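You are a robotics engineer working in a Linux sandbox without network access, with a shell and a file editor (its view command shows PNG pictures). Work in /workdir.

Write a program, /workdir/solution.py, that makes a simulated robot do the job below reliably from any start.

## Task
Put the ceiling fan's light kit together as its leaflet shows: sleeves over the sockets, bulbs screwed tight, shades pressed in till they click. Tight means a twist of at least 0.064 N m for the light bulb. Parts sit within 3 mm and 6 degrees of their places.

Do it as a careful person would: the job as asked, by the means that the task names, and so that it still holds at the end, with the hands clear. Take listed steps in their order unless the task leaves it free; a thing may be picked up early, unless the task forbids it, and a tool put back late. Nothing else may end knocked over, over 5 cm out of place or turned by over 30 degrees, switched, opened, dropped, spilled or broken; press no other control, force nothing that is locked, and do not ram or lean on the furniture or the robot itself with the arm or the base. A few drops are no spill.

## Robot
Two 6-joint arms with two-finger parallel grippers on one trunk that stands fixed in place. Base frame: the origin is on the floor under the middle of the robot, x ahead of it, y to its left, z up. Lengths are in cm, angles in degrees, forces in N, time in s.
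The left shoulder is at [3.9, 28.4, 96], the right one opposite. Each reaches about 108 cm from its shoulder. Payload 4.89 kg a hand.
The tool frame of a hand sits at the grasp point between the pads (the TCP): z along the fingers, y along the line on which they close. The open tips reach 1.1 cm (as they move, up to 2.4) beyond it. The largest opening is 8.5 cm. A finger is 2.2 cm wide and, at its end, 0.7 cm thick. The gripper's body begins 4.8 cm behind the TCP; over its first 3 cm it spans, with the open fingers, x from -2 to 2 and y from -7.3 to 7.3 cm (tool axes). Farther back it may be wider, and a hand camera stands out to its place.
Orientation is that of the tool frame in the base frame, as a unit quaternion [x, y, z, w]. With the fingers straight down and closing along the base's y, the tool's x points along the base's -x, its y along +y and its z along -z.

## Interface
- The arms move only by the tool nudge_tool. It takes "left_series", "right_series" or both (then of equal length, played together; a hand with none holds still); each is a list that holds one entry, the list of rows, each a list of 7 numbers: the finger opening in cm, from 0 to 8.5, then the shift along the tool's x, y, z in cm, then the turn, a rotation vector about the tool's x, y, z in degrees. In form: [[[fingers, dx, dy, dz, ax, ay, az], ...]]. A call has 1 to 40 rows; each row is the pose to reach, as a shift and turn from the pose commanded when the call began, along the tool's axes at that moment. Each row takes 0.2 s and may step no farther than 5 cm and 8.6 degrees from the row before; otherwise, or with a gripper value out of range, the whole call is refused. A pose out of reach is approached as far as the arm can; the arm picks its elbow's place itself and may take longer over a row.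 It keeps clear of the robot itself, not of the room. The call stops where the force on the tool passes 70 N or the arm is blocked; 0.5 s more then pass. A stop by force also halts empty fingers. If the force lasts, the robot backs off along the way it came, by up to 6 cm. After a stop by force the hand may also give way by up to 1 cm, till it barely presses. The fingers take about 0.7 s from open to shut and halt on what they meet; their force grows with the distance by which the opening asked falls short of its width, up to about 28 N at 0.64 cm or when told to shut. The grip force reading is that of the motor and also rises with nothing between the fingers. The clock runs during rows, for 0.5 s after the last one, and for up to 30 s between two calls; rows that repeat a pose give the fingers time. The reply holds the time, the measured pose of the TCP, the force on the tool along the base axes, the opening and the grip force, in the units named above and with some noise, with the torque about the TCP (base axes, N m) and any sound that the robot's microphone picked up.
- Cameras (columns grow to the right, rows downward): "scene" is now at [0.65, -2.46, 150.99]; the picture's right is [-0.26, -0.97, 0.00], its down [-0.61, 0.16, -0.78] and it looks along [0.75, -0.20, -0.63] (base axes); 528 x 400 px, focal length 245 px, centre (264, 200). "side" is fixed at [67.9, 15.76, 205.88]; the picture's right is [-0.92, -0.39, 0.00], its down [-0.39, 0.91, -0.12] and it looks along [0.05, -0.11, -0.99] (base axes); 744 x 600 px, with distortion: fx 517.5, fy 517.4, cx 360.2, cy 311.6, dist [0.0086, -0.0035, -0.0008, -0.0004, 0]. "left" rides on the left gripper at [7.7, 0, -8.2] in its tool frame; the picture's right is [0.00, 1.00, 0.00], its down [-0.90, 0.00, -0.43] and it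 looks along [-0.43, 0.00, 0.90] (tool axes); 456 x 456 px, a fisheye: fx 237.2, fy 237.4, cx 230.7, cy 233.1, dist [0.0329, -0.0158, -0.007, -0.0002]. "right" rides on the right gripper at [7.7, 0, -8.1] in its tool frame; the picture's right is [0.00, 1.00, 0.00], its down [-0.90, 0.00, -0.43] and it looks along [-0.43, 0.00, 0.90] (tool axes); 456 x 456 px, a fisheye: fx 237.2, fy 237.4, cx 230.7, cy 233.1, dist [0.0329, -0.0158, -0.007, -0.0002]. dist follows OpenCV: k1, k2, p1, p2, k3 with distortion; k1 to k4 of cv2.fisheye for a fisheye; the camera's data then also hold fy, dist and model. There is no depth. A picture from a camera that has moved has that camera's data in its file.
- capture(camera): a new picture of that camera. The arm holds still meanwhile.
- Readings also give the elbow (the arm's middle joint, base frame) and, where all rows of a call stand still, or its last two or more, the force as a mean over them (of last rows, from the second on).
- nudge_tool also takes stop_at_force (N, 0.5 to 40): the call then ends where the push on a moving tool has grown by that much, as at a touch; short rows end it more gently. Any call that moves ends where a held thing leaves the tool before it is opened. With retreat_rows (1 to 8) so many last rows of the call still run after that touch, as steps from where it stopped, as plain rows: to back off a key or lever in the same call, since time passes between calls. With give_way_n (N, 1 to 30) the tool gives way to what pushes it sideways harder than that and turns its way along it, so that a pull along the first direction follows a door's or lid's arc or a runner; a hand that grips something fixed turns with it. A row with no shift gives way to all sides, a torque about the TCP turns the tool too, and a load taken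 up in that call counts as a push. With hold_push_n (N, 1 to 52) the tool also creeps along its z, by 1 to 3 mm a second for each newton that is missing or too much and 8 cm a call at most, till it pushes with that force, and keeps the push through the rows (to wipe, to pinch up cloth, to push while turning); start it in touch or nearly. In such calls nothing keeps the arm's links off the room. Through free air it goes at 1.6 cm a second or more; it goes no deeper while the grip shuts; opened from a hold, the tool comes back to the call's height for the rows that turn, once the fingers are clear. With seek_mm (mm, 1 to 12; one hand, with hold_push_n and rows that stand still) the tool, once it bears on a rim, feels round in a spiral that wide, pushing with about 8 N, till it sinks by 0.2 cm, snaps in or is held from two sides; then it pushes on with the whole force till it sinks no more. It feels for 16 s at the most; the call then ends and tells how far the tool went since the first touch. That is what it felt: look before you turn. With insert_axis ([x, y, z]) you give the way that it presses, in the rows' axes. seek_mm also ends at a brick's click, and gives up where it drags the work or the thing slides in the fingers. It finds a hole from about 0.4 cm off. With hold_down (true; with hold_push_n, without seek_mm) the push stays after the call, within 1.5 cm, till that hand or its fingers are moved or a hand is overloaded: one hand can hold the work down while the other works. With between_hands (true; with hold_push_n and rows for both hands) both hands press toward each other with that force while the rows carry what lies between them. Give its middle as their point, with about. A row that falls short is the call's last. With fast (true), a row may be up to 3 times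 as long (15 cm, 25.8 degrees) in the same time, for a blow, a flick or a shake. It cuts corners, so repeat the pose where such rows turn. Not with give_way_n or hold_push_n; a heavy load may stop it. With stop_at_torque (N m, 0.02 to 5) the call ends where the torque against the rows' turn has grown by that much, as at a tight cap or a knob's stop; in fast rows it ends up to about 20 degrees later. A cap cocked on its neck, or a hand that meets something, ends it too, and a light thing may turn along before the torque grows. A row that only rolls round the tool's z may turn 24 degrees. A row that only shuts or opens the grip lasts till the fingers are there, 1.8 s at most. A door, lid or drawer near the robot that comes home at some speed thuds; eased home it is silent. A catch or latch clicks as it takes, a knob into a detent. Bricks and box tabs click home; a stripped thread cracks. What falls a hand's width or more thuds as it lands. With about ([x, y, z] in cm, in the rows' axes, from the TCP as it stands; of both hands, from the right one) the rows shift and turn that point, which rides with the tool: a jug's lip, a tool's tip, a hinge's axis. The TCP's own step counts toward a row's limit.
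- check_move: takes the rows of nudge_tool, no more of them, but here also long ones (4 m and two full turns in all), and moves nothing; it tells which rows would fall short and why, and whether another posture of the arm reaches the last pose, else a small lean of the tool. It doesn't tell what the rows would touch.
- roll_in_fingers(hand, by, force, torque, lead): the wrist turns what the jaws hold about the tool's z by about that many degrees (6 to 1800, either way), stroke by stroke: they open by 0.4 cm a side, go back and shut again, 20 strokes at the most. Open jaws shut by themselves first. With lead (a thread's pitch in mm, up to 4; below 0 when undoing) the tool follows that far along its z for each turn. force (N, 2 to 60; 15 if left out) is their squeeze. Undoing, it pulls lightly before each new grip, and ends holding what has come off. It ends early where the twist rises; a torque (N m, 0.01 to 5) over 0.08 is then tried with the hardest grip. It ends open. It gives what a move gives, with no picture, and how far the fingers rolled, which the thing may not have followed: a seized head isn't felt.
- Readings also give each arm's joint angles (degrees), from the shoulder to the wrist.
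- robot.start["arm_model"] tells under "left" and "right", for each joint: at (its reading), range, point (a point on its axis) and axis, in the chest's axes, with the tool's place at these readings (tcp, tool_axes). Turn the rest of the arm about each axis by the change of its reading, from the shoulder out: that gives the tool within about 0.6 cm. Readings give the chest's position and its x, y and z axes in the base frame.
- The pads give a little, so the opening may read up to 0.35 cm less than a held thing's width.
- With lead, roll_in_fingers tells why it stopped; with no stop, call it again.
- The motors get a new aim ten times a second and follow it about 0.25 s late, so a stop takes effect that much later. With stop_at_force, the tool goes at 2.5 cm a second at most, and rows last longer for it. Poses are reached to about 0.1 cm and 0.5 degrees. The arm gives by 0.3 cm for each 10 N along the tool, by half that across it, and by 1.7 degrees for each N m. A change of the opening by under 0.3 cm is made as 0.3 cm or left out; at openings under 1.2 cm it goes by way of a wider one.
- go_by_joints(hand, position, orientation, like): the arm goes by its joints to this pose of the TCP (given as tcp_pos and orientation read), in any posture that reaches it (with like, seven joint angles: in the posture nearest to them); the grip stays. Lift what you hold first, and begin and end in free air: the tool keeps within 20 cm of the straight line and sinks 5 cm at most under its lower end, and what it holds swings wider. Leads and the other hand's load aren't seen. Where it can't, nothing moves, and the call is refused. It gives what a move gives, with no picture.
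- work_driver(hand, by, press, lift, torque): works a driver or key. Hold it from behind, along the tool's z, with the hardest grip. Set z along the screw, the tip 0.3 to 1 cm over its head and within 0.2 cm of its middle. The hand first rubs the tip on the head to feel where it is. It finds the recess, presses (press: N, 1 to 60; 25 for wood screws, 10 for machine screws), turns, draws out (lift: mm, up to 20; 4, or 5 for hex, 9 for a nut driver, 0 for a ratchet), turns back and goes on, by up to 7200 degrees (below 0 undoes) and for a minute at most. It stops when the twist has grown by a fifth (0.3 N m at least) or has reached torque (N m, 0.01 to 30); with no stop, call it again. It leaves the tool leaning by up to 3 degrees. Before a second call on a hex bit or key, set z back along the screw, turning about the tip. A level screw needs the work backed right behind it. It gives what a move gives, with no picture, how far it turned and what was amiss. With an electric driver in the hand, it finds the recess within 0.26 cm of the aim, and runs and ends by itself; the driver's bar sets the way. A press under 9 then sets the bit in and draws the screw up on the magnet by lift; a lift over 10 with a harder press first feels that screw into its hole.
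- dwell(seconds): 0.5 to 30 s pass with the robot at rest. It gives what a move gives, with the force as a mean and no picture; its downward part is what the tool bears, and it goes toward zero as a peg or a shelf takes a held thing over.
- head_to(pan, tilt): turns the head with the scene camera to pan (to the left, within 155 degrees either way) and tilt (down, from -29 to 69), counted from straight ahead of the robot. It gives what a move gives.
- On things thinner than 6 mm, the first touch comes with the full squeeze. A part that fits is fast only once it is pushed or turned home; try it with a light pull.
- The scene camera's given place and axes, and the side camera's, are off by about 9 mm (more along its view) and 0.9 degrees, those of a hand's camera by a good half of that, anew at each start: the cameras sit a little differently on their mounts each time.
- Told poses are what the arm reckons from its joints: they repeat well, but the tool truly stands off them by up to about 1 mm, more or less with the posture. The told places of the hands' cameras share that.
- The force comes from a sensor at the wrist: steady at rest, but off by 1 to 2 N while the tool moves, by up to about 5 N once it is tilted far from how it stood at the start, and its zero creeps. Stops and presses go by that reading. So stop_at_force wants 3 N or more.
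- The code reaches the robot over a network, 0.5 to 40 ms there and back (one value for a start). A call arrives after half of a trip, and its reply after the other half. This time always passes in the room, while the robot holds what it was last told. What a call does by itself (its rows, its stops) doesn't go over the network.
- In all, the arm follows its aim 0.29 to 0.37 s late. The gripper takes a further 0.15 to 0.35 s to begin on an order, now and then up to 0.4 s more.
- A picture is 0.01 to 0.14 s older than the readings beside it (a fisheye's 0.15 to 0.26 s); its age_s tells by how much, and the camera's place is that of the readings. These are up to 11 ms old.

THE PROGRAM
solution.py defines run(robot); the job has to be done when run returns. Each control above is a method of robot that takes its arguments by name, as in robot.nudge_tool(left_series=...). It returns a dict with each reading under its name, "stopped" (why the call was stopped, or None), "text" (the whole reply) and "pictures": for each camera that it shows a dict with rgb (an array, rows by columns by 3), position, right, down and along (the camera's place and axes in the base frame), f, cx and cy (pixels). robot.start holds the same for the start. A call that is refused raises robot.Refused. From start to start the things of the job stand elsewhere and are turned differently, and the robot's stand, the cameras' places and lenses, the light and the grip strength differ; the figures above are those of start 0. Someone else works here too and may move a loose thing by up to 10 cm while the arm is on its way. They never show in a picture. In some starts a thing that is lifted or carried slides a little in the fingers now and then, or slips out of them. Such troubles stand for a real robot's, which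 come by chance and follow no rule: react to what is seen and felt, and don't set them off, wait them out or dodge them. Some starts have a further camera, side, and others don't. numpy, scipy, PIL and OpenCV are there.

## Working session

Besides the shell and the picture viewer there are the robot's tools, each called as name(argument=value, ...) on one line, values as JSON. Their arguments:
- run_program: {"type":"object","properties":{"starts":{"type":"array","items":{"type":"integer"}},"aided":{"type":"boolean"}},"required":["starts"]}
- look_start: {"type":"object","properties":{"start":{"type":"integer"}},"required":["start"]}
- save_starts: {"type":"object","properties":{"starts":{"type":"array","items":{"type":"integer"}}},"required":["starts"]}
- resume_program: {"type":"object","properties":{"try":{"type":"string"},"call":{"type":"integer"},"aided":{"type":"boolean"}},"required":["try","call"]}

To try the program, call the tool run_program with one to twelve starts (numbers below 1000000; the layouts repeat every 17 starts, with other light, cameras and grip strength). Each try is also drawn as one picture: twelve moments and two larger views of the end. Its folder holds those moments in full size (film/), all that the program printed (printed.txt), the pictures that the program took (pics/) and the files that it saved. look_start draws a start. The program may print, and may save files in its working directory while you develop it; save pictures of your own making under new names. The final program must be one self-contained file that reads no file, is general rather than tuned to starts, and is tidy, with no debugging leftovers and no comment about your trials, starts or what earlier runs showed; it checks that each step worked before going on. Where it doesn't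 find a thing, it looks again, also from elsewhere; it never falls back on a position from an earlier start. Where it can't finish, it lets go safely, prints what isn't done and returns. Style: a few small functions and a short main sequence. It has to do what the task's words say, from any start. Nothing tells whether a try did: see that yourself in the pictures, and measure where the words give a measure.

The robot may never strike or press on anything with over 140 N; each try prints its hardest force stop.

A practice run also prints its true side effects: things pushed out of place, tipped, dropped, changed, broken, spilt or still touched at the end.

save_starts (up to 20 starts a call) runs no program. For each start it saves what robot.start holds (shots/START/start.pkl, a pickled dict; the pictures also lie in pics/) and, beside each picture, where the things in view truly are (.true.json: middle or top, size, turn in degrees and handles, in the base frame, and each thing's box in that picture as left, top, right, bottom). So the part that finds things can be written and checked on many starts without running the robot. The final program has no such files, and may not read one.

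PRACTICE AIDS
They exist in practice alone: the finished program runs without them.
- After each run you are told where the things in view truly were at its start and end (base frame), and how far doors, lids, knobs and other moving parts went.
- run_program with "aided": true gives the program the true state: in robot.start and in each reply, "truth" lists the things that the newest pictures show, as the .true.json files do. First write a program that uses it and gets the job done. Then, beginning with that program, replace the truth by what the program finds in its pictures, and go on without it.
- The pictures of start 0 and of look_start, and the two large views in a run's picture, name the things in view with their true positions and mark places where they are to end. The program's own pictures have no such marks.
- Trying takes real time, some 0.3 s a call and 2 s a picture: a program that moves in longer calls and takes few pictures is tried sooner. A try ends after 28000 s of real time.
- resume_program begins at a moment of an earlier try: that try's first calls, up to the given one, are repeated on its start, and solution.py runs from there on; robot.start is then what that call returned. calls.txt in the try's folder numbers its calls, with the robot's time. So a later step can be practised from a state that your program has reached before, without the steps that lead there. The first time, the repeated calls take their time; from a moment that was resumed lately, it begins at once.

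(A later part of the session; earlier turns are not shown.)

```bash
cd /workdir && cat src/b_plan.py src/c_see.py
```

```text
# ---------------------------------------------------------------- reach and clearance

UPPER_ARM, FOREARM, SIDE_STEP, WRIST_LINK, HAND_LENGTH = 42.5, 39.2, 13.3, 10.0, 24.2
ARM_RADII = np.repeat([4.3, 6.3], [8, 6])


def arm_shape(hand, pos, axes):
    """Spare reach, wrist roll and centres of the balls (ARM_RADII) that cover wrist and forearm."""
    side, along = np.sign(hand.base[1]), axes[..., 2]
    wrist = pos - HAND_LENGTH * along
    x, y, _ = np.moveaxis(wrist - hand.base, -1, 0)
    heading = np.arctan2(y, x) + side * np.arcsin(SIDE_STEP / np.hypot(x, y))
    ahead = np.stack([np.cos(heading), np.sin(heading), 0 * x], -1)
    left = np.cross(UP, ahead)
    link = unit(np.cross(along, left))
    knee = wrist - WRIST_LINK * link
    out, high = ((knee - hand.base) * ahead).sum(-1), knee[..., 2] - hand.base[2]
    span = np.hypot(out, high)
    bend = np.clip((UPPER_ARM ** 2 + span ** 2 - FOREARM ** 2) / (2 * UPPER_ARM * span), -1, 1)
    rise = (np.arctan2(high, out) + np.arccos(bend))[..., None]
    elbow = hand.base + UPPER_ARM * (np.cos(rise) * ahead + np.sin(rise) * UP)
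    cuff = knee + 12.7 * side * left
    balls = [wrist + k * along for k in (-2, 1, 4)] + [wrist - k * link for k in (5, 10, 12)]
    balls += [knee + k * side * left for k in (5, 9, 12, 14.7)] + [cuff + k * (elbow - cuff) for k in (.1, .2, .35, .5)]
    roll = np.degrees(np.arctan2((axes[..., 1] * link).sum(-1), -(axes[..., 0] * link).sum(-1)))
    return UPPER_ARM + FOREARM - span, roll, np.stack(balls, -2)


def hand_shape(gap):
    """Balls (x, y, z, radius in the tool frame) that cover gripper and camera."""
    half, tip = gap / 2, 2.4 - 1.3 * (gap / 8.5) ** 2.5
    finger = [(x, half + 0.5, tip - back, 0.75) for x in (-0.5, 0.5) for back in (0.6, 1.8, 3.0)]
    finger += [(0, half + 1.5, tip - 4.6, 1.7), (0, 3.2 + 0.6 * half, tip - 6.8, 1.8), (0, 5.3, -7.8, 1.9), (0, 2.5, -6, 2.2)]
    body = [(0, 0, -7, 2.6), (0, 0, -12.5, 4.3), (0, 0, -16, 4), (-4, 0, -9.3, 1.9), (-4, 0, -11.3, 1.9),
            (8.3, 0, -9.8, 2), (5.5, 0, -11.2, 1)]
    return np.vstack([body, finger, np.array(finger) * [1, -1, 1, 1]])


def within_reach(hand, pos, R):
    """The place, drawn back towards the shoulder as far as the arm needs."""
    back = unit((hand.base - pos) * (1 - UP))
    for _ in range(4):
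        pos = pos + np.clip(1.5 - arm_shape(hand, pos, R.as_matrix())[0], 0, 8)[..., None] * back
    return pos


def room(hand, scene, point, R, offset, gap):
    """Least clearance or spare reach of each orientation in R on the way down, till the tool's `offset` is at `point`.

    Where there is too little, the shortfalls add up.
    """
    axes, balls, least = R.as_matrix(), hand_shape(gap), 1.3
    for rise in (0, 3, 7, 11, 15):
        pos = point + rise * UP - R.apply(offset)
        pos = within_reach(hand, pos, R) if rise > 3 else pos
        spare, roll, arm = arm_shape(hand, pos, axes)
        gripper = pos[:, None] + np.einsum('nij,kj->nki', axes, balls[:, :3])
        least = np.minimum(least, [spare, (160 - abs(roll)) / 10, (scene.distance(arm, point) - ARM_RADII).min(1),
                                   (scene.distance(gripper, point) - balls[:, 3]).min(1) + 0.4])
    return least.min(0).clip(min=0) + least.clip(max=0).sum(0)


# ---------------------------------------------------------------- pictures

ROUND = np.exp(2j * np.pi * np.arange(32) / 32)


def outline(to_eye, radius, above, below):
    """Points round the visible outline of an upright egg (or a level circle), counted from its middle."""
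    ray = unit(to_eye)[..., None, :]
    across = unit(np.cross(ray, [0.001, 0, 1]))
    normal = ROUND.real[:, None] * across + ROUND.imag[:, None] * np.cross(ray, across)
    normal = normal + ray * radius / np.linalg.norm(to_eye, axis=-1)[..., None, None]
    half = np.where(UP > 0, np.where(normal > 0, above, below), radius)
    return half * unit(half * normal)


class View:
    """A picture from a hand's camera. `mount` is the shift and turn by which the camera is off its told place."""

    def __init__(self, picture, hand):
        self.picture, self.mount = picture, hand.mount
        self.told_axes = np.array([picture['right'], picture['down'], picture['along']]).T
        red, green, blue = cv2.split(np.log(cv2.GaussianBlur(picture['rgb'].astype(np.float32), (0, 0), 0.6) + 12))
        self.tones = {'green': green, 'white': 1.5 * blue - 0.5 * red, 'pale': 2.2 * blue - 1.7 * red}
        self.clear = cv2.circle(np.zeros_like(red), (int(picture['cx']), int(picture['cy'])), 262, 1, -1)
        for *centre, radius in hand_shape(hand.width):
            if centre[0] < 5:
                ball = hand.pos + hand.R.apply(centre)
                rim = self.pixels(ball + outline(self.eye - ball, radius, radius, radius))
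                cv2.fillConvexPoly(self.clear, rim.round().astype(np.int32), 0)

    @property
    def eye(self):
        return self.picture['position'] + self.told_axes @ self.mount[:3]

    def pixels(self, points):
        lens, kind = self.picture, points.dtype
        axes = self.told_axes @ Rot.from_rotvec(self.mount[3:]).as_matrix()
        x, y, z = axes.T.astype(kind) @ (points.reshape(-1, 3) - self.eye.astype(kind)).T
        off = np.hypot(x, y) + 1e-9
        angle = np.arctan2(off, z)
        scale = angle / off * np.polyval(np.r_[lens['dist'][3::-1], 1].astype(kind), np.minimum(angle, 1.3) ** 2)
        uv = np.stack([lens['cx'] + lens['f'] * scale * x, lens['cy'] + lens['fy'] * scale * y], -1)
        return uv.reshape(points.shape[:-1] + (2,))

    def contrast(self, tone, probes, steps):
        """How much brighter the first probe of each step is than the second; 0 where the gripper hides them."""
        uv = self.pixels(np.asarray(probes, np.float32)).astype(np.float32)
        values = [cv2.remap(self.tones[tone], place, None, cv2.INTER_LINEAR) for place in uv]
        clear = np.minimum(*[cv2.remap(self.clear, uv[k], None, cv2.INTER_LINEAR) for k in (0, -1)])
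        return np.array([np.tanh(2.5 * (values[a] - values[b])) for a, b in steps]), clear


class Look:
    """What a part shows of itself: a bright ring of width `wall`, or the edge of a bright disc or egg."""

    def __init__(self, tone, radius, above=0, below=0, wall=None):
        self.tone, self.shape, self.wall = tone, (radius, above, below), wall
        offsets = [-1.15 * wall, 0, 1.15 * wall] if wall else [-0.3, -0.07, 0.07, 0.3]
        self.scales = 1 + np.array(offsets) / radius

    def match(self, view, centres, leans=None):
        """Score (1 at best) and visible share for each of the centres."""
        rim = outline(view.eye - centres, *self.shape)
        if leans is not None:
            rim = rim + np.cross(leans[:, None], rim)
        probes = [centres[:, None] + scale * rim for scale in self.scales]
        steps, clear = view.contrast(self.tone, probes, [(1, 0), (1, 2)] if self.wall else [(0, 3), (1, 2)])
        score = (steps.min(0) + steps.mean(0)) / 2
        return (score * clear).mean(-1), clear.mean(-1)


LOOKS = {'socket': Look('green', 0.76, wall=0.26), 'sleeve': Look('green', 1.08, wall=0.26),
         'bulb': Look('pale', 1.69, 3.7, 2.6), 'shade': Look('white', 5.17)}


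def grid(*spans, n):
    return np.stack(np.meshgrid(*[np.linspace(-span, span, n) for span in spans], indexing='ij'), -1).reshape(-1, len(spans))


def climb(score, start, spans, n=13, rounds=4):
    """Search ever finer grids round start for the highest score."""
    for k in range(rounds):
        tries = start + grid(*spans, n=n) * min(1, 4 / n) ** k
        scores = score(tries)
        start = tries[scores.argmax()]
    return start, scores.max()


def level(places, height):
    return np.c_[places, np.full(len(places), height)]


def settle(views, look, centre, span):
    """The best fit near a centre at its height, and its score where it is visible."""
    place, total = climb(lambda tries: sum(look.match(view, level(tries, centre[2]))[0] for view in views),
                         centre[:2], (span, span), n=max(13, int(span / 0.07)))
    seen = sum(look.match(view, level([place], centre[2]))[1][0] for view in views)
    return place, total / max(seen, 0.7)


def calibrate(views, rings):
    """Fit the camera's mount and the places of the rings to where the pictures show them."""
    mount = views[0].mount
    for span in (2.0, 0.8, 0.4):
        marks = []
        for view, (k, ring) in product(views, enumerate(rings)):
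            place, score = settle([view], LOOKS['socket'], ring, span)
            if score > 0.3:
                marks.append((view, k, view.pixels(np.r_[place, ring[2]])))

        def misses(values):
            mount[:] = values[:6]
            errors = [view.pixels(values[6:].reshape(3, 3)[k]) - pixel for view, k, pixel in marks]
            return np.r_[np.ravel(errors), 0.3 * mount / np.repeat([0.5, 0.01], 3)]

        fit = least_squares(misses, np.r_[mount, rings.ravel()], loss='soft_l1', f_scale=0.3, x_scale='jac')
        mount[:], rings = fit.x[:6], fit.x[6:].reshape(3, 3)
    trace('calibrated', len(marks), np.sqrt(np.mean(fit.fun ** 2)), mount[:3], np.degrees(mount[3:]), rings)
    if len(marks) < 18 or np.median(abs(fit.fun)) > 0.5:
        raise Setback('the pictures of the fitter do not agree')
    return rings


def search(views, look, height, middle, spans, most=8):
    """The best separate fits (place, score) in a wide area, over all views."""
    axes = [np.arange(-span, span, 0.25) + mid for mid, span in zip(middle, spans)]
    places = np.stack(np.meshgrid(*axes, indexing='ij'), -1)
    total, seen = np.zeros((2,) + places.shape[:2])
    for view in views:
        near = np.linalg.norm(places - view.eye[:2], axis=-1) < 1.6 * (view.eye[2] - height)
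        for part in np.array_split(np.flatnonzero(near), near.sum() // 4000 + 1):
            if len(part):
                score, share = look.match(view, level(places.reshape(-1, 2)[part], height))
                total.flat[part] += score
                seen.flat[part] += share
    scores = total / (seen + 0.5)
    peaks = scores == maximum_filter(scores, int(8 * look.shape[0]) + 3)
    order = np.argsort(-scores[peaks])[:most]
    return list(zip(places[peaks][order], scores[peaks][order]))


BOARD_WIDTH, BOARD_HEIGHT, BOARD_LEAN, FOOT_DEPTH = 42, 30.4, np.radians(30), 19.3


def leaflet_match(views, top, poses):
    """How well the white edges of the leaflet's board and foot fit each pose (x, y of the right corner, heading)."""
    back = np.stack([np.cos(poses[:, 2]), np.sin(poses[:, 2]), 0 * poses[:, 2]], -1)[:, None]
    left, rise = np.cross(UP, back), np.sin(BOARD_LEAN) * back + np.cos(BOARD_LEAN) * UP
    corner, t = level(poses[:, :2], top)[:, None], np.linspace(0.04, 0.96, 10)[:, None]
    edges = [(corner + t * 25 * left, rise), (corner + t * BOARD_HEIGHT * rise, left), (corner + t * FOOT_DEPTH * back, left)]
    probes = [np.concatenate([edge + offset * inward for edge, inward in edges], 1) for offset in (0.8, 0.25, -0.25, -0.8)]
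    steps, clear = map(np.array, zip(*[view.contrast('white', probes, [(0, 3), (1, 2)]) for view in views]))
    return (steps.mean(1) * clear).sum((0, 2)) / (clear.sum((0, 2)) + 15)


def find_leaflet(views, top):
    poses = np.stack(np.meshgrid(np.arange(55, 105, 1.0), np.arange(-10, 45, 1.0), np.radians(np.arange(-24, 25, 4))), -1).reshape(-1, 3)
    rough = poses[np.concatenate([leaflet_match(views, top, part) for part in np.array_split(poses, 8)]).argmax()]
    return climb(lambda tries: leaflet_match(views, top, tries), rough, (1.2, 1.2, 0.07), n=9, rounds=3)
```

```bash
cd /workdir && cat src/d_scene.py
```

```text
# ---------------------------------------------------------------- the scene

ORDER = ('sleeve', 'bulb', 'shade')
RING, CUP_FLOOR, SOCKET_CIRCLE = 7.55, 3.95, 8.2
LOOSE_HEIGHTS = {'sleeve': 3.5, 'bulb': 4.9, 'shade': 8.62}
STAGE_LOOKS = [(LOOKS['socket'], RING), (LOOKS['sleeve'], 7.45), (LOOKS['bulb'], 10.4), (LOOKS['shade'], 12.65)]
LOOSE_SHAPES = {'sleeve': [(1.2, 3.5)], 'bulb': [(3.2, 2.2), (1.75, 6.5), (1.1, 8.0), (0.5, 8.7)], 'shade': [(5.1, 8.8)]}
STAGE_SHAPES = [[(3, 5.1), (0.9, 7.6)], [(3, 5.1), (1.2, 7.6)], [(3, 5.1), (1.75, 12), (1.1, 13.5), (0.5, 14.2)],
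                [(5.1, 12.9), (0.5, 14.2)]]
WORK_AREA = (85, -18), (28, 54)
SURVEY_HEIGHT = 117
SURVEY = [(78, -44, 0, 0), (78, -20, 0, 0), (70, 4, 0, 0), (88, 0, 30, 30), (90, -20, 0, 25), (90, -44, 0, 25)]
ROUND_THE_FITTER = [(-120, 0, 0), (0, 33, 90), (-50, 25, 0), (0, 5, 0), (0, 35, 0), (60, 25, 0), (120, 0, 0)]


def triangle(choices, arms):
    """Of the candidates (place, score) for each socket, the best three that lie like `arms` round their middle."""
    found = []
    for trio in product(*choices):
        places = np.array([place for place, _ in trio])
        spokes = (places - places.mean(0)) @ [1, 1j]
        factor = np.vdot(arms, spokes) / np.vdot(arms, arms)
        if abs(spokes - factor * arms).max() < 0.5 and abs(abs(factor) - 1) < 0.12 and abs(np.angle(factor)) < 1.1:
            found.append((sum(score for _, score in trio), abs(factor), places))
    return max(found, key=lambda fit: fit[0], default=(0, 1, None))


def first_rings(views):
    """The sockets' brass rings. The size of their triangle in a picture tells how far below the camera they are."""
    arms = SOCKET_CIRCLE * np.exp(2j * np.pi * np.arange(3) / 3)
    for depth in (31, 38, 25):
        height = SURVEY_HEIGHT + 7 - depth
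        fits = [(*triangle([search([view], LOOKS['socket'], height, *WORK_AREA)] * 3, arms), view.eye) for view in views]
        score, size, places, eye = max(fits, key=lambda fit: fit[0])
        if score > 0.8:
            return eye + (level(places, height) - eye) / size
    raise Setback('the fitter is not to be seen')


class Scene:
    """What the right hand's camera has found: dresser top, sockets and their stages, loose parts and leaflet."""

    def __init__(self, hand):
        self.hand, self.stages, self.turned, self.surveys = hand, [0, 0, 0], [0, 0, 0], 0

    def explore(self):
        """The first look: find the fitter, calibrate the camera on it and find the loose things."""
        self.hand.mount[:] = 0
        hand, views = self.hand, self.sweep()
        rings = first_rings(views)
        for angles in ROUND_THE_FITTER:
            R = tool(*angles)
            hand.go(within_reach(hand, rings.mean(0) - R.apply([4.3, 0, 11.4]), R), R)
            views.append(hand.look())
        rings = calibrate(views, rings)
        self.top = rings[:, 2].mean() - RING
        self.sockets = rings[np.argsort(-np.linalg.norm(rings - hand.base, axis=1)), :2]
        self.find_loose(views[:len(SURVEY)])

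    def at(self, place, height):
        return np.r_[place[:2], self.top + height]

    def sweep(self):
        """Pictures from a row of places over the dresser; each sweep looks from a little elsewhere."""
        hand, views, aside = self.hand, [], 7 * np.sin(2.4 * self.surveys)
        self.surveys += 1
        hand.go(within_reach(hand, np.r_[hand.pos[:2], SURVEY_HEIGHT], hand.R))
        for x, y, azimuth, tilt in SURVEY:
            R = tool(azimuth - aside, tilt)
            hand.go(within_reach(hand, np.array([x, y + aside, SURVEY_HEIGHT]), R), R)
            views.append(hand.look())
        return views

    def survey(self, socket, stage):
        """Find everything anew, and whether the socket has reached the stage."""
        views, hub = self.sweep(), self.sockets.mean(0)
        self.stages[socket] = stage - 1
        fits = {s: search(views, STAGE_LOOKS[s][0], self.top + STAGE_LOOKS[s][1], hub, (21, 21)) for s in {stage, *self.stages}}
        choices = [fits[s] + fits[stage] * (k == socket) for k, s in enumerate(self.stages)]
        score, _, places = triangle(choices, (self.sockets - hub) @ [1, 1j])
        trace('survey', score, places)
        if score < 0.5:
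            raise Setback('the fitter is not to be seen')
        self.sockets = places
        look, height = STAGE_LOOKS[stage]
        score = max(settle(views, look, self.at(places[socket], height + rise), 0.6)[1] for rise in (0, 0.4, 0.8, 1.2))
        trace('stage', stage, score)
        if score > 0.3:
            self.stages[socket] = stage
        self.find_loose(views)

    def find_loose(self, views):
        self.loose = {}
        for kind, least in (('shade', 0.35), ('bulb', 0.33), ('sleeve', 0.16)):
            left = sum(stage <= ORDER.index(kind) for stage in self.stages)
            taken = np.array([*self.sockets, *self.loose.get('shade', [])])
            fits = search(views, LOOKS[kind], self.top + LOOSE_HEIGHTS[kind], *WORK_AREA) if left else []
            trace(kind, fits)
            places = [place for place, score in fits if score > least and np.linalg.norm(taken - place, axis=1).min() > 4]
            self.loose[kind] = [settle(views, LOOKS[kind], self.at(place, LOOSE_HEIGHTS[kind]), 0.3)[0] for place in places[:left]]
        self.leaflet, score = find_leaflet(views, self.top)
        trace('leaflet', self.leaflet, score)

    def refind(self, view, kind, place, span=1.5, least=0.4):
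        """The exact place of a loose part, or None if it is not there."""
        found, score = settle([view], LOOKS[kind], self.at(place, LOOSE_HEIGHTS[kind]), span)
        trace('refind', kind, place, found - place, score)
        return found if score > least else None

    def refind_fitter(self, view):
        """Follow the fitter, which slides a little when it is worked on."""
        hub = self.sockets.mean(0)
        arms = (self.sockets - hub) @ [1, 1j]

        def places(poses):
            turned = arms[:, None] * np.exp(1j * poses[:, 2] / SOCKET_CIRCLE)
            return hub + poses[:, :2] + np.stack([turned.real, turned.imag], -1)

        def match(poses):
            looks = [STAGE_LOOKS[stage] for stage in self.stages]
            return np.sum([look.match(view, level(tries, self.top + height)) for (look, height), tries in zip(looks, places(poses))], 0)

        pose, total = climb(lambda poses: match(poses)[0], np.zeros(3), (1.5, 1.5, 1.5), n=21)
        trace('fitter', pose, total, match(pose[None])[1][0])
        if total < 0.55:
            raise Setback('the fitter is not where it was')
        self.sockets = places(pose[None])[:, 0]

    def on_socket(self, view, socket, rise=0, span=0.4):
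        """The exact place of the part that was last put on the socket."""
        look, height = STAGE_LOOKS[self.stages[socket]]
        place, score = settle([view], look, self.at(self.sockets[socket], height + rise), span)
        trace('on socket', self.stages[socket], place - self.sockets[socket], score)
        if score < 0.35:
            raise Setback('it does not sit on its socket')
        return place

    def distance(self, points, own):
        """From points to the dresser, the leaflet and all parts but the one at `own`."""
        posts = [(place, LOOSE_SHAPES[kind]) for kind in ORDER for place in self.loose[kind]]
        posts += [(place, STAGE_SHAPES[stage]) for place, stage in zip(self.sockets, self.stages)]
        posts += [(self.sockets.mean(0), [(3.3, 5.7), (1, 7.6)])]
        high = points[..., 2] - self.top
        least = np.where(points[..., 0] > WORK_AREA[0][0] - WORK_AREA[1][0], high, np.inf)
        for place, steps in posts:
            if np.linalg.norm(place - own[:2]) > 1:
                away = np.linalg.norm(points[..., :2] - place, axis=-1)
                for radius, height in steps:
                    least = np.minimum(least, np.hypot(np.maximum(away - radius, 0), np.maximum(high - height, 0)))
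        local = (points - self.at(self.leaflet, 0)) @ Rot.from_euler('ZY', [self.leaflet[2], BOARD_LEAN]).as_matrix()
        board = np.clip(local, [-0.2, 0, 0], [0.2, BOARD_WIDTH, BOARD_HEIGHT])
        return np.minimum(least, np.linalg.norm(local - board, axis=-1))
```

```bash
cd /workdir && cat src/e_job.py src/z_debug.py
```

```text
# ---------------------------------------------------------------- choosing how to hold things

class Grip(NamedTuple):
    foot: float             # height of the loose part's foot
    height: float           # the point this far over the foot is held ...
    offset: tuple           # ... here in the tool frame
    roll: float
    tilts: range
    opening: float
    squeeze: float
    widths: tuple           # what the fingers read while they hold it
    carry: float            # height of the TCP on the way
    entry: float            # height of the foot just before it meets the socket
    seat: float             # height of the foot once it is in
    engaged: float          # below this height it can't be anywhere but in


GRIPS = {
    'sleeve': Grip(0.0, 2.8, (0, 0, 1.3), 0, range(0, 51, 5), 4.0, 1.7, (2.05, 2.6), 16, 8.8, 3.95, 6.6),
    'bulb': Grip(0.8, 4.1, (0, 0, 0.8), 0, range(0, 41, 5), 5.0, 2.6, (2.9, 3.7), 21, 8.8, 6.9, 7.35),
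    'shade': Grip(0.0, 8.5, (0, 3.82, 2.48), 90, range(33, 34), 3.0, 0.0, (0.25, 1.3), 25, 7.0, 4.15, 4.65),
}
FINGERTIP_GRIPS = dict(GRIPS, sleeve=GRIPS['sleeve']._replace(offset=(0, 0, 1.9)))
AZIMUTHS = np.arange(-80, 111, 2.5)


def rooms(hand, scene, grip, place, foot, tilt):
    return room(hand, scene, scene.at(place, foot + grip.height), tool(AZIMUTHS, tilt, grip.roll), grip.offset, grip.opening)


def widest(good):
    """The middle and the width of the widest run of good azimuths."""
    runs = [run[1:] for run in np.split(np.r_[0, AZIMUTHS], np.flatnonzero(~good) + 1)]
    run = max(runs, key=len)
    return (run.mean(), np.ptp(run)) if len(run) else (0, 0)


def roomiest(scores):
    return widest(scores > scores.max() - 0.05)[0]


def best_tilt(tilts, score):
    """The best score and its tilt; of equally good ones the most upright."""
    return max(((score(tilt), tilt) for tilt in tilts), key=lambda pair: pair[0] - 0.004 * pair[1])


def stroke_range(hand, scene, socket, tilt):
    """The azimuth where a stroke on the bulb begins, and how far it may go."""
    scores = rooms(hand, scene, GRIPS['bulb'], scene.sockets[socket], 6.3, tilt)
    middle, width = widest(scores > 0.7)
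    sweep = min(width, 120)
    return (middle + sweep / 2, sweep) if sweep else (roomiest(scores), 0)


def choose(hand, scene, kind, socket):
    """The nearest loose part that can be taken and put on with one tilt: (room, tilt, place)."""
    grip, plans = GRIPS[kind], []
    at_socket = {tilt: rooms(hand, scene, grip, scene.sockets[socket], grip.seat, tilt).max() for tilt in grip.tilts}
    if kind == 'bulb':
        at_socket = {tilt: min(at_socket[tilt], stroke_range(hand, scene, socket, tilt)[1] / 40) for tilt in grip.tilts}
    for place in sorted(scene.loose[kind], key=lambda place: np.linalg.norm(place - hand.base[:2])):
        score = lambda tilt: min(rooms(hand, scene, grip, place, grip.foot, tilt).max(), at_socket[tilt])
        plans.append((*best_tilt(grip.tilts, score), place))
    if not plans:
        raise Setback(f'no loose {kind} is to be seen')
    return max(plans, key=lambda plan: min(plan[0], 0.8))


# ---------------------------------------------------------------- taking and setting down

class Load(NamedTuple):
    kind: str
    grip: Grip
    place: np.ndarray       # where it was taken from
    R: Rot


def hover(hand, scene, pos, R, height):
    """Rise to the height over the dresser, then go over pos."""
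    if hand.pos[2] < scene.top + height - 0.5:
        hand.go(within_reach(hand, scene.at(hand.pos, height), hand.R))
    hand.go(within_reach(hand, scene.at(pos, height), R), R)


def tcp_for(scene, grip, place, foot, R):
    return scene.at(place, foot + grip.height) - R.apply(grip.offset)


def check_hold(hand):
    low, high = hand.load.grip.widths
    if not low < hand.width < high:
        kind, hand.load = hand.load.kind, None
        raise Setback(f'the {kind} is not in the fingers')


def let_go(hand, opening):
    hand.load = None
    hand.grip(opening)
    hand.go(hand.pos - 4 * hand.R.apply(UP), step=1.5)


def take(hand, scene, kind, grip, place, R):
    """Take a loose part. It is looked at from above and once more just before the fingers go round it."""
    hand.gap, known = grip.opening, place
    for _ in range(2):
        hover(hand, scene, tcp_for(scene, grip, place, 0, R), R, grip.carry)
        found = scene.refind(hand.look(), kind, place)
        if found is None:
            raise Setback(f'the {kind} is not where it was')
        place = found if hand is scene.hand else place
        pos = tcp_for(scene, grip, place, grip.foot, R)
        hand.go(pos + (-4 * R.apply(UP) if kind == 'shade' else 3 * UP), R, step=1.5)
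        if hand is not scene.hand or scene.refind(hand.look(), kind, place, 0.3, 0.3) is not None:
            break
    hand.go(pos, R, step=0.5, stop_at_force=5)
    hand.grip(grip.squeeze)
    hand.load, hand.sounds = Load(kind, grip, place, R), []
    check_hold(hand)
    scene.loose[kind] = [other for other in scene.loose[kind] if other is not known]
    hand.go(pos + 3 * UP, R, step=1)
    check_hold(hand)


def foot_height(hand, scene, sag):
    grip = hand.load.grip
    return (hand.pos + hand.R.apply(grip.offset))[2] - grip.height - sag - scene.top


def lower(hand, scene, seat, sag=0, seek=4):
    """Lower the load till it bears, and feel for the hole if that is above its seat. Returns the foot's height."""
    way = foot_height(hand, scene, sag) - seat + 0.8
    hand.shift(-way * UP, rows=min(int(way / 0.2) + 1, 39), stop_at_force=3)
    if seek and foot_height(hand, scene, sag) > seat + 0.25:
        hand.shift(hold_push_n=4, seek_mm=seek, insert_axis=hand.R.inv().apply(-UP).tolist())
    check_hold(hand)
    trace('lowered', foot_height(hand, scene, sag), seat, hand.reply['stopped'])
    return foot_height(hand, scene, sag)


def set_down(hand, scene, place):
    """Stand the load on the dresser (a bulb: in its holder)."""
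    kind, grip, _, R = hand.load
    pos = tcp_for(scene, grip, place, grip.foot + 2.5, R)
    hover(hand, scene, pos, R, grip.carry)
    hand.go(pos, R, step=1.5)
    lower(hand, scene, grip.foot, seek=6 * (kind == 'bulb'))
    let_go(hand, grip.opening)
    scene.loose[kind].append(place)


def park(hand):
    hand.go(np.array([45, hand.base[1], SURVEY_HEIGHT + 2]), tool(0, 0))


def back_off(hand, scene):
    """Put back what the hand holds and draw it clear of the parts and the leaflet."""
    if hand.load:
        set_down(hand, scene, hand.load.place)
    elif hand.pos[2] < scene.top + 15:
        let_go(hand, min(hand.width + 1.5, 8.5))
    hover(hand, scene, hand.pos - [0, 12, 0] * np.array(hand.pos[1] > scene.leaflet[1] - 15), hand.R, max(16, hand.pos[2] - scene.top))
    hover(hand, scene, hand.pos, hand.R, SURVEY_HEIGHT - scene.top)


def withdraw(hand, scene):
    back_off(hand, scene)
    park(hand)


def hand_over(left, right, scene, kind, place):
    """The left hand sets a part that the right one can't reach on a free spot where it can."""
    grip, others = FINGERTIP_GRIPS[kind], [*scene.sockets, *sum(scene.loose.values(), [])]
    best, tilt = best_tilt(np.arange(min(grip.tilts), max(grip.tilts) + 1, 2.5), lambda t: rooms(left, scene, grip, place, 0, t).max())
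    R = tool([roomiest(rooms(left, scene, grip, place, 0, tilt))], tilt, grip.roll)
    scene.loose[kind] = [other for other in scene.loose[kind] if other is not place]

    def worth(spot):
        free = scene.distance(scene.at(spot, 4)[None], np.zeros(2))[0] - LOOSE_SHAPES[kind][0][0] - 1.5
        takes = max(rooms(right, scene, GRIPS[kind], spot, 0, t).max() for t in GRIPS[kind].tilts[::2])
        return min(free, takes, room(left, scene, scene.at(spot, grip.height), R, grip.offset, grip.opening)[0])

    spot = max((place + t * (other - place) for t in (0.15, 0.25, 0.35, 0.5) for other in others), key=worth)
    trace('hand over', best, tilt, spot, worth(spot))
    scene.loose[kind].append(place)
    withdraw(right, scene)
    try:
        for height in (SURVEY_HEIGHT - scene.top, grip.carry):
            hover(left, scene, tcp_for(scene, grip, spot, 0, R[0]), R[0], height)
        take(left, scene, kind, grip, place, R[0])
        set_down(left, scene, spot)
    finally:
        withdraw(left, scene)
    hover(right, scene, scene.sockets.mean(0), right.R, SURVEY_HEIGHT - scene.top)


# ---------------------------------------------------------------- putting parts on

PITCH, BULB_HOME, FREE_TURNS, TIGHT = 0.25, 6.17, 900, 0.17


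def shade_sag(hand, view):
    """How far the shade has slid down in the fingers."""
    grip = hand.load.grip
    rim = hand.pos + hand.R.apply(grip.offset) + (LOOSE_HEIGHTS['shade'] - grip.height) * UP
    found, score = climb(lambda tries: LOOKS['shade'].match(view, tries)[0], rim - 0.6 * UP, (0.05, 0.05, 1.0))
    trace('sag', found - rim, score)
    return (rim - found)[2] if score > 0.25 else 0


def put_on(hand, scene, socket, tilt):
    """Bring the load over the socket, lower it in and let go. A bulb gets its first turn before that."""
    kind, grip = hand.load[:2]
    start, sweep = stroke_range(hand, scene, socket, tilt)
    azimuth = start if kind == 'bulb' else roomiest(rooms(hand, scene, grip, scene.sockets[socket], grip.seat, tilt))
    R = tool(azimuth, tilt, grip.roll)
    for seek in (4, 7, 10):
        hover(hand, scene, tcp_for(scene, grip, scene.sockets[socket], 0, R), R, grip.carry)
        check_hold(hand)
        view = hand.look()
        scene.refind_fitter(view)
        sag = shade_sag(hand, view) if kind == 'shade' else 0
        pos = tcp_for(scene, grip, scene.sockets[socket], grip.entry + sag, R)
        hand.go(pos + 0.7 * (hand.pos - pos), R)
        hand.go(pos, R, step=0.5, stop_at_force=6)
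        if grip.seat - 0.5 < lower(hand, scene, grip.seat, sag, seek) < grip.engaged:
            break
    else:
        raise Setback(f'the {kind} does not go in')
    if kind == 'bulb':
        stroke(hand, sweep, 8)
        scene.turned[socket] = sweep
    let_go(hand, grip.opening)
    scene.stages[socket] += 1


def look_down_at(hand, scene, socket, R):
    hover(hand, scene, tcp_for(scene, GRIPS['bulb'], scene.sockets[socket], 0, R), R, GRIPS['bulb'].carry)
    return hand.look()


def stroke(hand, sweep, step):
    """Turn the bulb in. Returns whether that met resistance."""
    return hand.shift(-PITCH * sweep / 360 * UP, -sweep, int(sweep / step) + 1, about=list(GRIPS['bulb'].offset), stop_at_torque=0.08)


def creep(hand, slack):
    """Turn on in small steps till the twist says tight."""
    for _ in range(30):
        hand.shift(turn=-0.6, about=list(GRIPS['bulb'].offset))
        if slack - hand.twist > TIGHT:
            return True
    return False


def screw_bulb(hand, scene, socket):
    """Stroke by stroke. The bulb counts as tight when a fresh grip meets the full twist again."""
    grip = GRIPS['bulb']
    _, tilt = best_tilt(grip.tilts, lambda t: min(stroke_range(hand, scene, socket, t)[1], 100) / 60)
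    start, sweep = stroke_range(hand, scene, socket, tilt)
    R, hand.gap, tight = tool(start, tilt), grip.opening, False
    foot = grip.seat - PITCH * min(scene.turned[socket], FREE_TURNS) / 360
    place = scene.on_socket(look_down_at(hand, scene, socket, R), socket, rise=foot - BULB_HOME, span=1.3)
    trace('screw', tilt, start, sweep)
    hand.go(tcp_for(scene, grip, place, foot + 3, R), R, step=2)
    hand.go(tcp_for(scene, grip, place, foot, R), R, step=0.5, stop_at_force=6)
    for _ in range(int(1500 / min(sweep, 75)) if sweep > 10 else 0):
        hand.grip(grip.squeeze)
        if not grip.widths[0] < hand.width < grip.widths[1]:
            raise Setback('the bulb is not between the fingers')
        slack = hand.twist
        if tight and creep(hand, slack):
            trace('TIGHT', scene.turned[socket], slack - hand.twist)
            return let_go(hand, grip.opening)
        done = (R * hand.R.inv()).as_rotvec(degrees=True)[2]
        way, step = (sweep - done, 8) if scene.turned[socket] + sweep < FREE_TURNS else (min(sweep - done, 75), 2)
        tight = stroke(hand, max(way, 2), step) and creep(hand, slack)
        done = (R * hand.R.inv()).as_rotvec(degrees=True)[2]
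        scene.turned[socket] += done
        hand.grip(grip.opening)
        hand.shift(turn=done, rows=int(abs(done) / 8) + 1, about=list(grip.offset))
    raise Setback('the bulb does not get tight')


def clicked(hand):
    """Whether the shade has snapped in since it was taken, and not popped out again."""
    heard = [sound for sound in hand.sounds if 'snap' in sound or 'pop' in sound]
    return bool(heard) and 'snap' in heard[-1]


def press(hand):
    """Press down till the shade snaps or the push goes wrong. Returns the push along the closing line."""
    hand.shift(rest=2)
    zero, floor = hand.force, hand.pos[2] - 2.2
    hand.shift(-1.5 * UP, rows=10, stop_at_force=4)
    while True:
        push = hand.force - zero
        aside = push @ hand.R.apply([0, 1, 0])
        if clicked(hand) or push[2] > 50 or abs(aside) > 7 or hand.pos[2] < floor:
            return aside
        hand.shift(-0.25 * UP)


def click_shade(hand, scene, socket):
    """The open fingers press on both sides of the rim, a little before its middle where it is narrow enough for them."""
    aims = {tilt: (1.1 - 1.55 * np.cos(np.radians(tilt)), 0, 1.1 + 1.55 * np.sin(np.radians(tilt))) for tilt in (20, 25, 30, 35)}
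    scores = {tilt: room(hand, scene, scene.at(scene.sockets[socket], 12.85), tool(AZIMUTHS, tilt), aims[tilt], 8.5) for tilt in aims}
    _, tilt = best_tilt(aims, lambda tilt: min(scores[tilt].max(), 0.8))
    R, trim = tool(roomiest(scores[tilt]), tilt), 0
    hover(hand, scene, hand.pos, hand.R, 21)
    hand.gap = 8.5
    for _ in range(4):
        place = scene.on_socket(look_down_at(hand, scene, socket, R), socket, rise=0.1, span=0.8)
        hand.go(scene.at(place, 13.7) - R.apply(np.add(aims[tilt], [0, -trim, 0])), R, step=1.5)
        aside = press(hand)
        trace('pressed', clicked(hand), aside, trim, tilt)
        hand.shift(2.5 * UP, rows=6)
        if clicked(hand):
            return
        trim = np.clip(trim - 0.025 * aside, -0.3, 0.3)
    raise Setback('the shade does not click')


def inspect(hand, scene, socket):
    view = look_down_at(hand, scene, socket, hand.R)
    scene.refind_fitter(view)
    scene.on_socket(view, socket)


def fetch_and_put_on(left, right, scene, kind, socket):
    best, tilt, place = choose(right, scene, kind, socket)
    trace('chosen', kind, socket, best, tilt, place)
    if best < 0.2 and kind != 'bulb' and place[1] > 0:
        hand_over(left, right, scene, kind, place)
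        best, tilt, place = choose(right, scene, kind, socket)
    grip = GRIPS[kind]
    take(right, scene, kind, grip, place, tool(roomiest(rooms(right, scene, grip, place, grip.foot, tilt)), tilt, grip.roll))
    put_on(right, scene, socket, tilt)


def install(left, right, scene, kind, socket, again):
    """Get one part on one socket and fast. After a setback, look at everything anew and go on from what is seen."""
    stage = ORDER.index(kind) + 1
    if again:
        back_off(right, scene)
        scene.survey(socket, stage)
    if scene.stages[socket] < stage:
        fetch_and_put_on(left, right, scene, kind, socket)
    if kind == 'bulb':
        screw_bulb(right, scene, socket)
    if kind == 'shade' and not clicked(right):
        click_shade(right, scene, socket)
    inspect(right, scene, socket)


# ---------------------------------------------------------------- the job

def persist(name, step, tries=6):
    """Try a step till it works. It is told whether it is being tried again."""
    for attempt in range(tries):
        try:
            step(attempt > 0)
            return True
        except Setback as why:
            print(f'{name}: {why}')
    return False


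def run(robot):
    left, right = Hand(robot, 'left'), Hand(robot, 'right')
    scene, jobs = Scene(right), list(product(ORDER, range(3)))
    if persist('first look', lambda again: (park(left), scene.explore())):
        while jobs and persist(f'{jobs[0][0]} {jobs[0][1] + 1}', lambda again: install(left, right, scene, *jobs[0], again)):
            jobs.pop(0)
        persist('clearing the hand', lambda again: withdraw(right, scene))
    print('Not done: ' + ', '.join(f'{kind} {socket + 1}' for kind, socket in jobs) if jobs else 'The light kit is together.')


# ---------------------------------------------------------------- development only
import pickle, sys, time
_LOG, _STATE = open('log.txt', 'w'), dict(n=0, call=0, t=0)
def _fmt(x):
    if isinstance(x, np.ndarray): return '[' + ' '.join(_fmt(v) for v in x) + ']'
    if isinstance(x, (list, tuple)): return '(' + ', '.join(_fmt(v) for v in x) + ')'
    return f'{x:.2f}' if isinstance(x, (float, np.floating)) else str(x)
def trace(*a): print('>>', *[_fmt(x) for x in a], file=_LOG, flush=True)
def _callers():
    f, out = sys._getframe(2), []
    while f and f.f_code.co_name != 'run': out.append(f.f_code.co_name); f = f.f_back
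    return [n for n in out[::-1] if n not in ('play', 'look', '__init__', '<listcomp>')]
_play, _look, _read = Hand.play, Hand.look, Hand.read
def _read2(self, reply):
    self.reply = reply
    return _read(self, reply)
def _play2(self, shifts, turns, **o):
    n = len(self.sounds); stopped = _play(self, shifts, turns, **o); _STATE['call'] += 1
    print(_STATE['call'], f"t{self.reply['time_s']:.0f}", self.side[0], '/'.join(_callers()[-3:]), _fmt(self.pos), 'zyz', self.R.as_euler('ZYZ', degrees=True).round().astype(int), 'F', self.force, f'tw {self.twist:.2f} w {self.width}', (stopped or '').split(':',1)[-1][:110], *self.sounds[n:], file=_LOG, flush=True)
    T = [t for t in self.reply.get('truth') or [] if t['name'].split()[-1] in ORDER and np.hypot(*(t['centre'] - self.pos)[:2]) < (6.5 if 'shade' in t['name'] else 3)]
    if T and self.pos[2] < 104: print('      ', *[f"{t['name'][-6:]} {t['centre']} {t.get('tilt')}" for t in T[-2:]], file=_LOG, flush=True)
    return stopped
def _look2(self):
    r = self.robot.capture(camera=self.side); _STATE['call'] += 1
    name = f"{_STATE['call']:03d}_{'_'.join(_callers()[-2:])}"
    pickle.dump(dict(pic=r['pictures'][self.side], truth=r.get('truth'), p=self.pos, q=self.R.as_quat(), gap=self.width, mount=self.mount.copy()), open(name + '.pkl', 'wb'))
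    print(_STATE['call'], 'picture', name, file=_LOG, flush=True)
    return View(r['pictures'][self.side], self)
Hand.play, Hand.look, Hand.read = _play2, _look2, _read2
import warnings; warnings.filterwarnings('ignore', message='Gimbal')
```

```bash
cd /workdir && cat dev/data.py dev/pk.py dev/b1.py dev/dry.py; ls runs | tail -20; ls runs/032_start45 | head -60
```

```text
import types,pickle,glob,sys,numpy as np,cv2,os
np.set_printoptions(precision=2,suppress=True,linewidth=200)
NS={'trace':lambda *a:None}
def build(*files):
    src=''.join(open('/workdir/src/'+f).read() for f in files); exec(compile(src,'sol','exec'),NS); return NS
RUNS=['runs/021_start9']+[f'runs/022_start{k}' for k in (1,2,3,4)]
def load(f): return pickle.load(open(f,'rb'))
def view(f,mount=None):
    d=load(f) if isinstance(f,str) else f
    v=NS['View'](d['pic'],types.SimpleNamespace(pos=np.array(d['p']),R=NS['Rot'].from_quat(d['q']),width=d['gap'],mount=np.zeros(6) if mount is None else mount)); v.d=d; return v
def sockets(T):
    for t in T:
        if t['name']=='fan light fitter':
            u=np.radians(t['yaw']+90+np.arange(3)*120); U=np.c_[np.cos(u),np.sin(u)]
            return np.array(t['centre'][:2])-2.05*U[0]+8.2*U
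def sheet(ims,cols,out='/tmp/m.png',sc=1):
    ims=[cv2.resize(np.ascontiguousarray(i),None,fx=sc,fy=sc,interpolation=cv2.INTER_CUBIC if sc>1 else cv2.INTER_AREA) for i in ims]
    while len(ims)%cols: ims.append(ims[0]*0)
    cv2.imwrite(out,np.vstack([np.hstack(ims[r:r+cols]) for r in range(0,len(ims),cols)])[:,:,::-1])
import sys; sys.path.insert(0,'dev')
from data import *
cols,sc=int(sys.argv[1]),float(sys.argv[2])
sheet([load(f)['pic']['rgb'] for f in sys.argv[3:]],cols,sc=sc)
import sys; sys.path.insert(0,'dev')
from data import *
globals().update(build('a_motion.py','b_plan.py','c_see.py','d_scene.py'))
ims=[]
for f in ['runs/032_start45/400','runs/032_start45/169','runs/032_start46/194','runs/032_start41/568','runs/032_start44/234']:
    d=load(glob.glob(f+'_*')[0]); v=view(d,d['mount']); R=Rot.from_quat(d['q']); g=d['p']+R.apply([0,0,.8])
    im=(255*(d['pic']['rgb']/255)**0.6).astype(np.uint8); k=4; x0,y0=170,215
    im=cv2.resize(im[y0:y0+190,x0:x0+125],None,fx=k,fy=k,interpolation=cv2.INTER_CUBIC)
    P=g+outline(v.eye-g,1.69,3.7,2.6)
    for p in v.pixels(P): cv2.circle(im,tuple(((p-[x0,y0]+.5)*k).astype(int)),2,(0,255,0),-1)
    for h in (-4.1,-3.5,-3,-2.5):
        for p in v.pixels(g+h*UP+0.55*np.c_[ROUND.real,ROUND.imag,0*ROUND.real][::2]): cv2.circle(im,tuple(((p-[x0,y0]+.5)*k).astype(int)),1,(255,0,0),-1)
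    ims.append(im)
sheet(ims,5,sc=0.7)
"""kinematic dry run: perfect moves, no pictures; checks code paths, reach and clearance along all paths"""
import sys,time; sys.path.insert(0,'dev')
from plan2 import *
import plan2
globals().update(build('a_motion.py','b_plan.py','c_see.py','d_scene.py','e_job.py'))
class Robot:
    def __init__(s):
        s.start=st; s.p={k:np.array(st[k+'_tcp_pos']) for k in H}; s.R={k:Rot.from_quat(st[k+'_orientation']) for k in H}; s.worst={}; s.t=0; s.turned=0; s.w=8.5
    def nudge_tool(s,**k):
        side='left' if 'left_series' in k else 'right'; rows=np.array(k[side+'_series'][0]); assert len(rows)<=40
        d=np.diff(np.vstack([np.zeros(7),rows]),axis=0); assert np.linalg.norm(d[:,1:4],axis=1).max()<=5
        Q=Rot.from_rotvec(np.vstack([np.zeros(3),rows[:,4:]]),degrees=True); assert np.degrees((Q[:-1].inv()*Q[1:]).magnitude()).max()<=8.6
        ab=np.array(k.get('about',[0,0,0.])); R=s.R[side]*Q[1:]; P=s.p[side]+s.R[side].apply(rows[:,1:4]+ab)-R.apply(ab); s.t+=len(rows)*.2+.5
        fn=[f.name for f in __import__('traceback').extract_stack()]; out={}; text=''; stopped=None; tw=0
        if 'lower' in fn: P=P+0.8*UP*np.linspace(0,1,len(P))[:,None]
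        if 'press' in fn and 'stop_at_force' in k: text='heard: snap'; P[:,2]+=0.6
        if 'stroke' in fn: s.turned+=np.linalg.norm(rows[-1,4:]); stopped='torque' if s.turned>1050 else None
        if 'creep' in fn: tw=-0.2
        if 'take' in fn: s.turned=0
        h=s.hands[side]; sc=s.scene; spare,roll,arm=arm_shape(h,P,R.as_matrix()); b=hand_shape(rows[-1,0]); g=P[:,None]+np.einsum('nij,kj->nki',R.as_matrix(),b[:,:3])
        tag=side[0]+':'+'/'.join([f for f in fn if f not in('play','go','shift','nudge_tool','<module>','install','fetch_and_put_on','run')][-2:])
        if sc:
            pts=[*sc.sockets,*sum(sc.loose.values(),[])]; tipp=P[P[:,2].argmin()]+R[int(P[:,2].argmin())].apply([0,3.8*('shade' in s.kind and rows[-1,0]<5),1.5]); own=min(pts,key=lambda q:np.linalg.norm(q-tipp[:2]))
            if np.linalg.norm(own-tipp[:2])>3.5: own=np.zeros(2)
            for name,v in (('spare',spare.min()),('roll',(170-abs(roll).max())/10),('arm',(sc.distance(arm,own)-ARM_RADII).min()),('hand',(sc.distance(g,own)-b[:,3]).min()),('wall',104.5-(g[...,0]+b[:,3]).max())):
                if v<0.25: s.worst[name+' '+tag]=min(s.worst.get(name+' '+tag,9),round(float(v),1))
        s.p[side],s.R[side]=P[-1],R[-1]
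        w={1.7:2.3,2.6:3.4,0:0.5}.get(rows[-1,0],rows[-1,0])
        return {side+'_tcp_pos':P[-1],side+'_orientation':R[-1].as_quat(),side+'_ft_force':[0,0,0],side+'_wrist_torque':R[-1].apply([0,0,tw]),side+'_finger_gap':w,'text':text,'stopped':stopped}
Hand.look=lambda s:None
NS['shade_sag']=lambda *a:0
plan2.Scene=Scene
Scene.refind=lambda s,v,k,p,*a:p; Scene.refind_fitter=lambda s,v:None; Scene.on_socket=lambda s,v,k,**o:s.sockets[k]
_r=Hand.read
def rd(s,r): s.reply=r; return _r(s,r)
Hand.read=rd
for i in map(int,sys.argv[1:]) if sys.argv[1:] else range(17):
    rb=Robot(); left,right=Hand(rb,'left'),Hand(rb,'right'); rb.hands=dict(left=left,right=right); rb.scene=None; rb.kind=''
    log=[]; NS['trace']=lambda *a: log.append(a) if a[0] in('chosen','screw','hand over','pressed') else 0
    park(left); sc=scene(i); sc.hand=right; sc.surveys=0; sc.turned=[0,0,0]; rb.scene=sc; t=time.time(); sc.sweep()
    R=tool(120,0); right.go(within_reach(right,sc.at(sc.sockets.mean(0),RING)-R.apply([4.3,0,11.4]),R),R)
    for kind,socket in product(ORDER,range(3)): rb.kind=kind; install(left,right,sc,kind,socket,False)
    back_off(right,sc); park(right)
    print(i,f'{rb.t:.0f}s cpu {time.time()-t:.0f}',' '.join(f'{a[3]:.1f}@{a[4]}' if a[0]=='chosen' else f'[{a[1]}:{a[2]:.0f},{a[3]:.0f}]' if a[0]=='screw' else f'p{a[4]}' if a[0]=='pressed' else str(a) for a in log),rb.worst)
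025_start17
025_start4
026_start17
027_start17
028_start17
029_start17
030_start17
031_start17
032_start35
032_start36
032_start37
032_start39
032_start40
032_start41
032_start42
032_start43
032_start44
032_start45
032_start46
032_start47
004_explore_sweep.pkl
006_explore_sweep.pkl
008_explore_sweep.pkl
010_explore_sweep.pkl
012_explore_sweep.pkl
014_explore_sweep.pkl
016_<lambda>_explore.pkl
018_<lambda>_explore.pkl
020_<lambda>_explore.pkl
022_<lambda>_explore.pkl
024_<lambda>_explore.pkl
026_<lambda>_explore.pkl
028_<lambda>_explore.pkl
030_fetch_and_put_on_take.pkl
032_fetch_and_put_on_take.pkl
038_fetch_and_put_on_put_on.pkl
047_inspect_look_down_at.pkl
049_fetch_and_put_on_take.pkl
051_fetch_and_put_on_take.pkl
057_fetch_and_put_on_put_on.pkl
066_inspect_look_down_at.pkl
068_fetch_and_put_on_take.pkl
070_fetch_and_put_on_take.pkl
073_fetch_and_put_on_take.pkl
079_survey_sweep.pkl
081_survey_sweep.pkl
083_survey_sweep.pkl
085_survey_sweep.pkl
087_survey_sweep.pkl
089_survey_sweep.pkl
091_fetch_and_put_on_take.pkl
093_fetch_and_put_on_take.pkl
099_fetch_and_put_on_put_on.pkl
106_fetch_and_put_on_put_on.pkl
113_fetch_and_put_on_put_on.pkl
130_survey_sweep.pkl
132_survey_sweep.pkl
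134_survey_sweep.pkl
136_survey_sweep.pkl
138_survey_sweep.pkl
140_survey_sweep.pkl
142_fetch_and_put_on_take.pkl
144_fetch_and_put_on_take.pkl
150_fetch_and_put_on_put_on.pkl
159_inspect_look_down_at.pkl
161_fetch_and_put_on_take.pkl
163_fetch_and_put_on_take.pkl
169_fetch_and_put_on_put_on.pkl
179_screw_bulb_look_down_at.pkl
390_inspect_look_down_at.pkl
392_fetch_and_put_on_take.pkl
394_fetch_and_put_on_take.pkl
400_fetch_and_put_on_put_on.pkl
407_fetch_and_put_on_put_on.pkl
417_screw_bulb_look_down_at.pkl
423_survey_sweep.pkl
425_survey_sweep.pkl
427_survey_sweep.pkl
429_survey_sweep.pkl
431_survey_sweep.pkl
```

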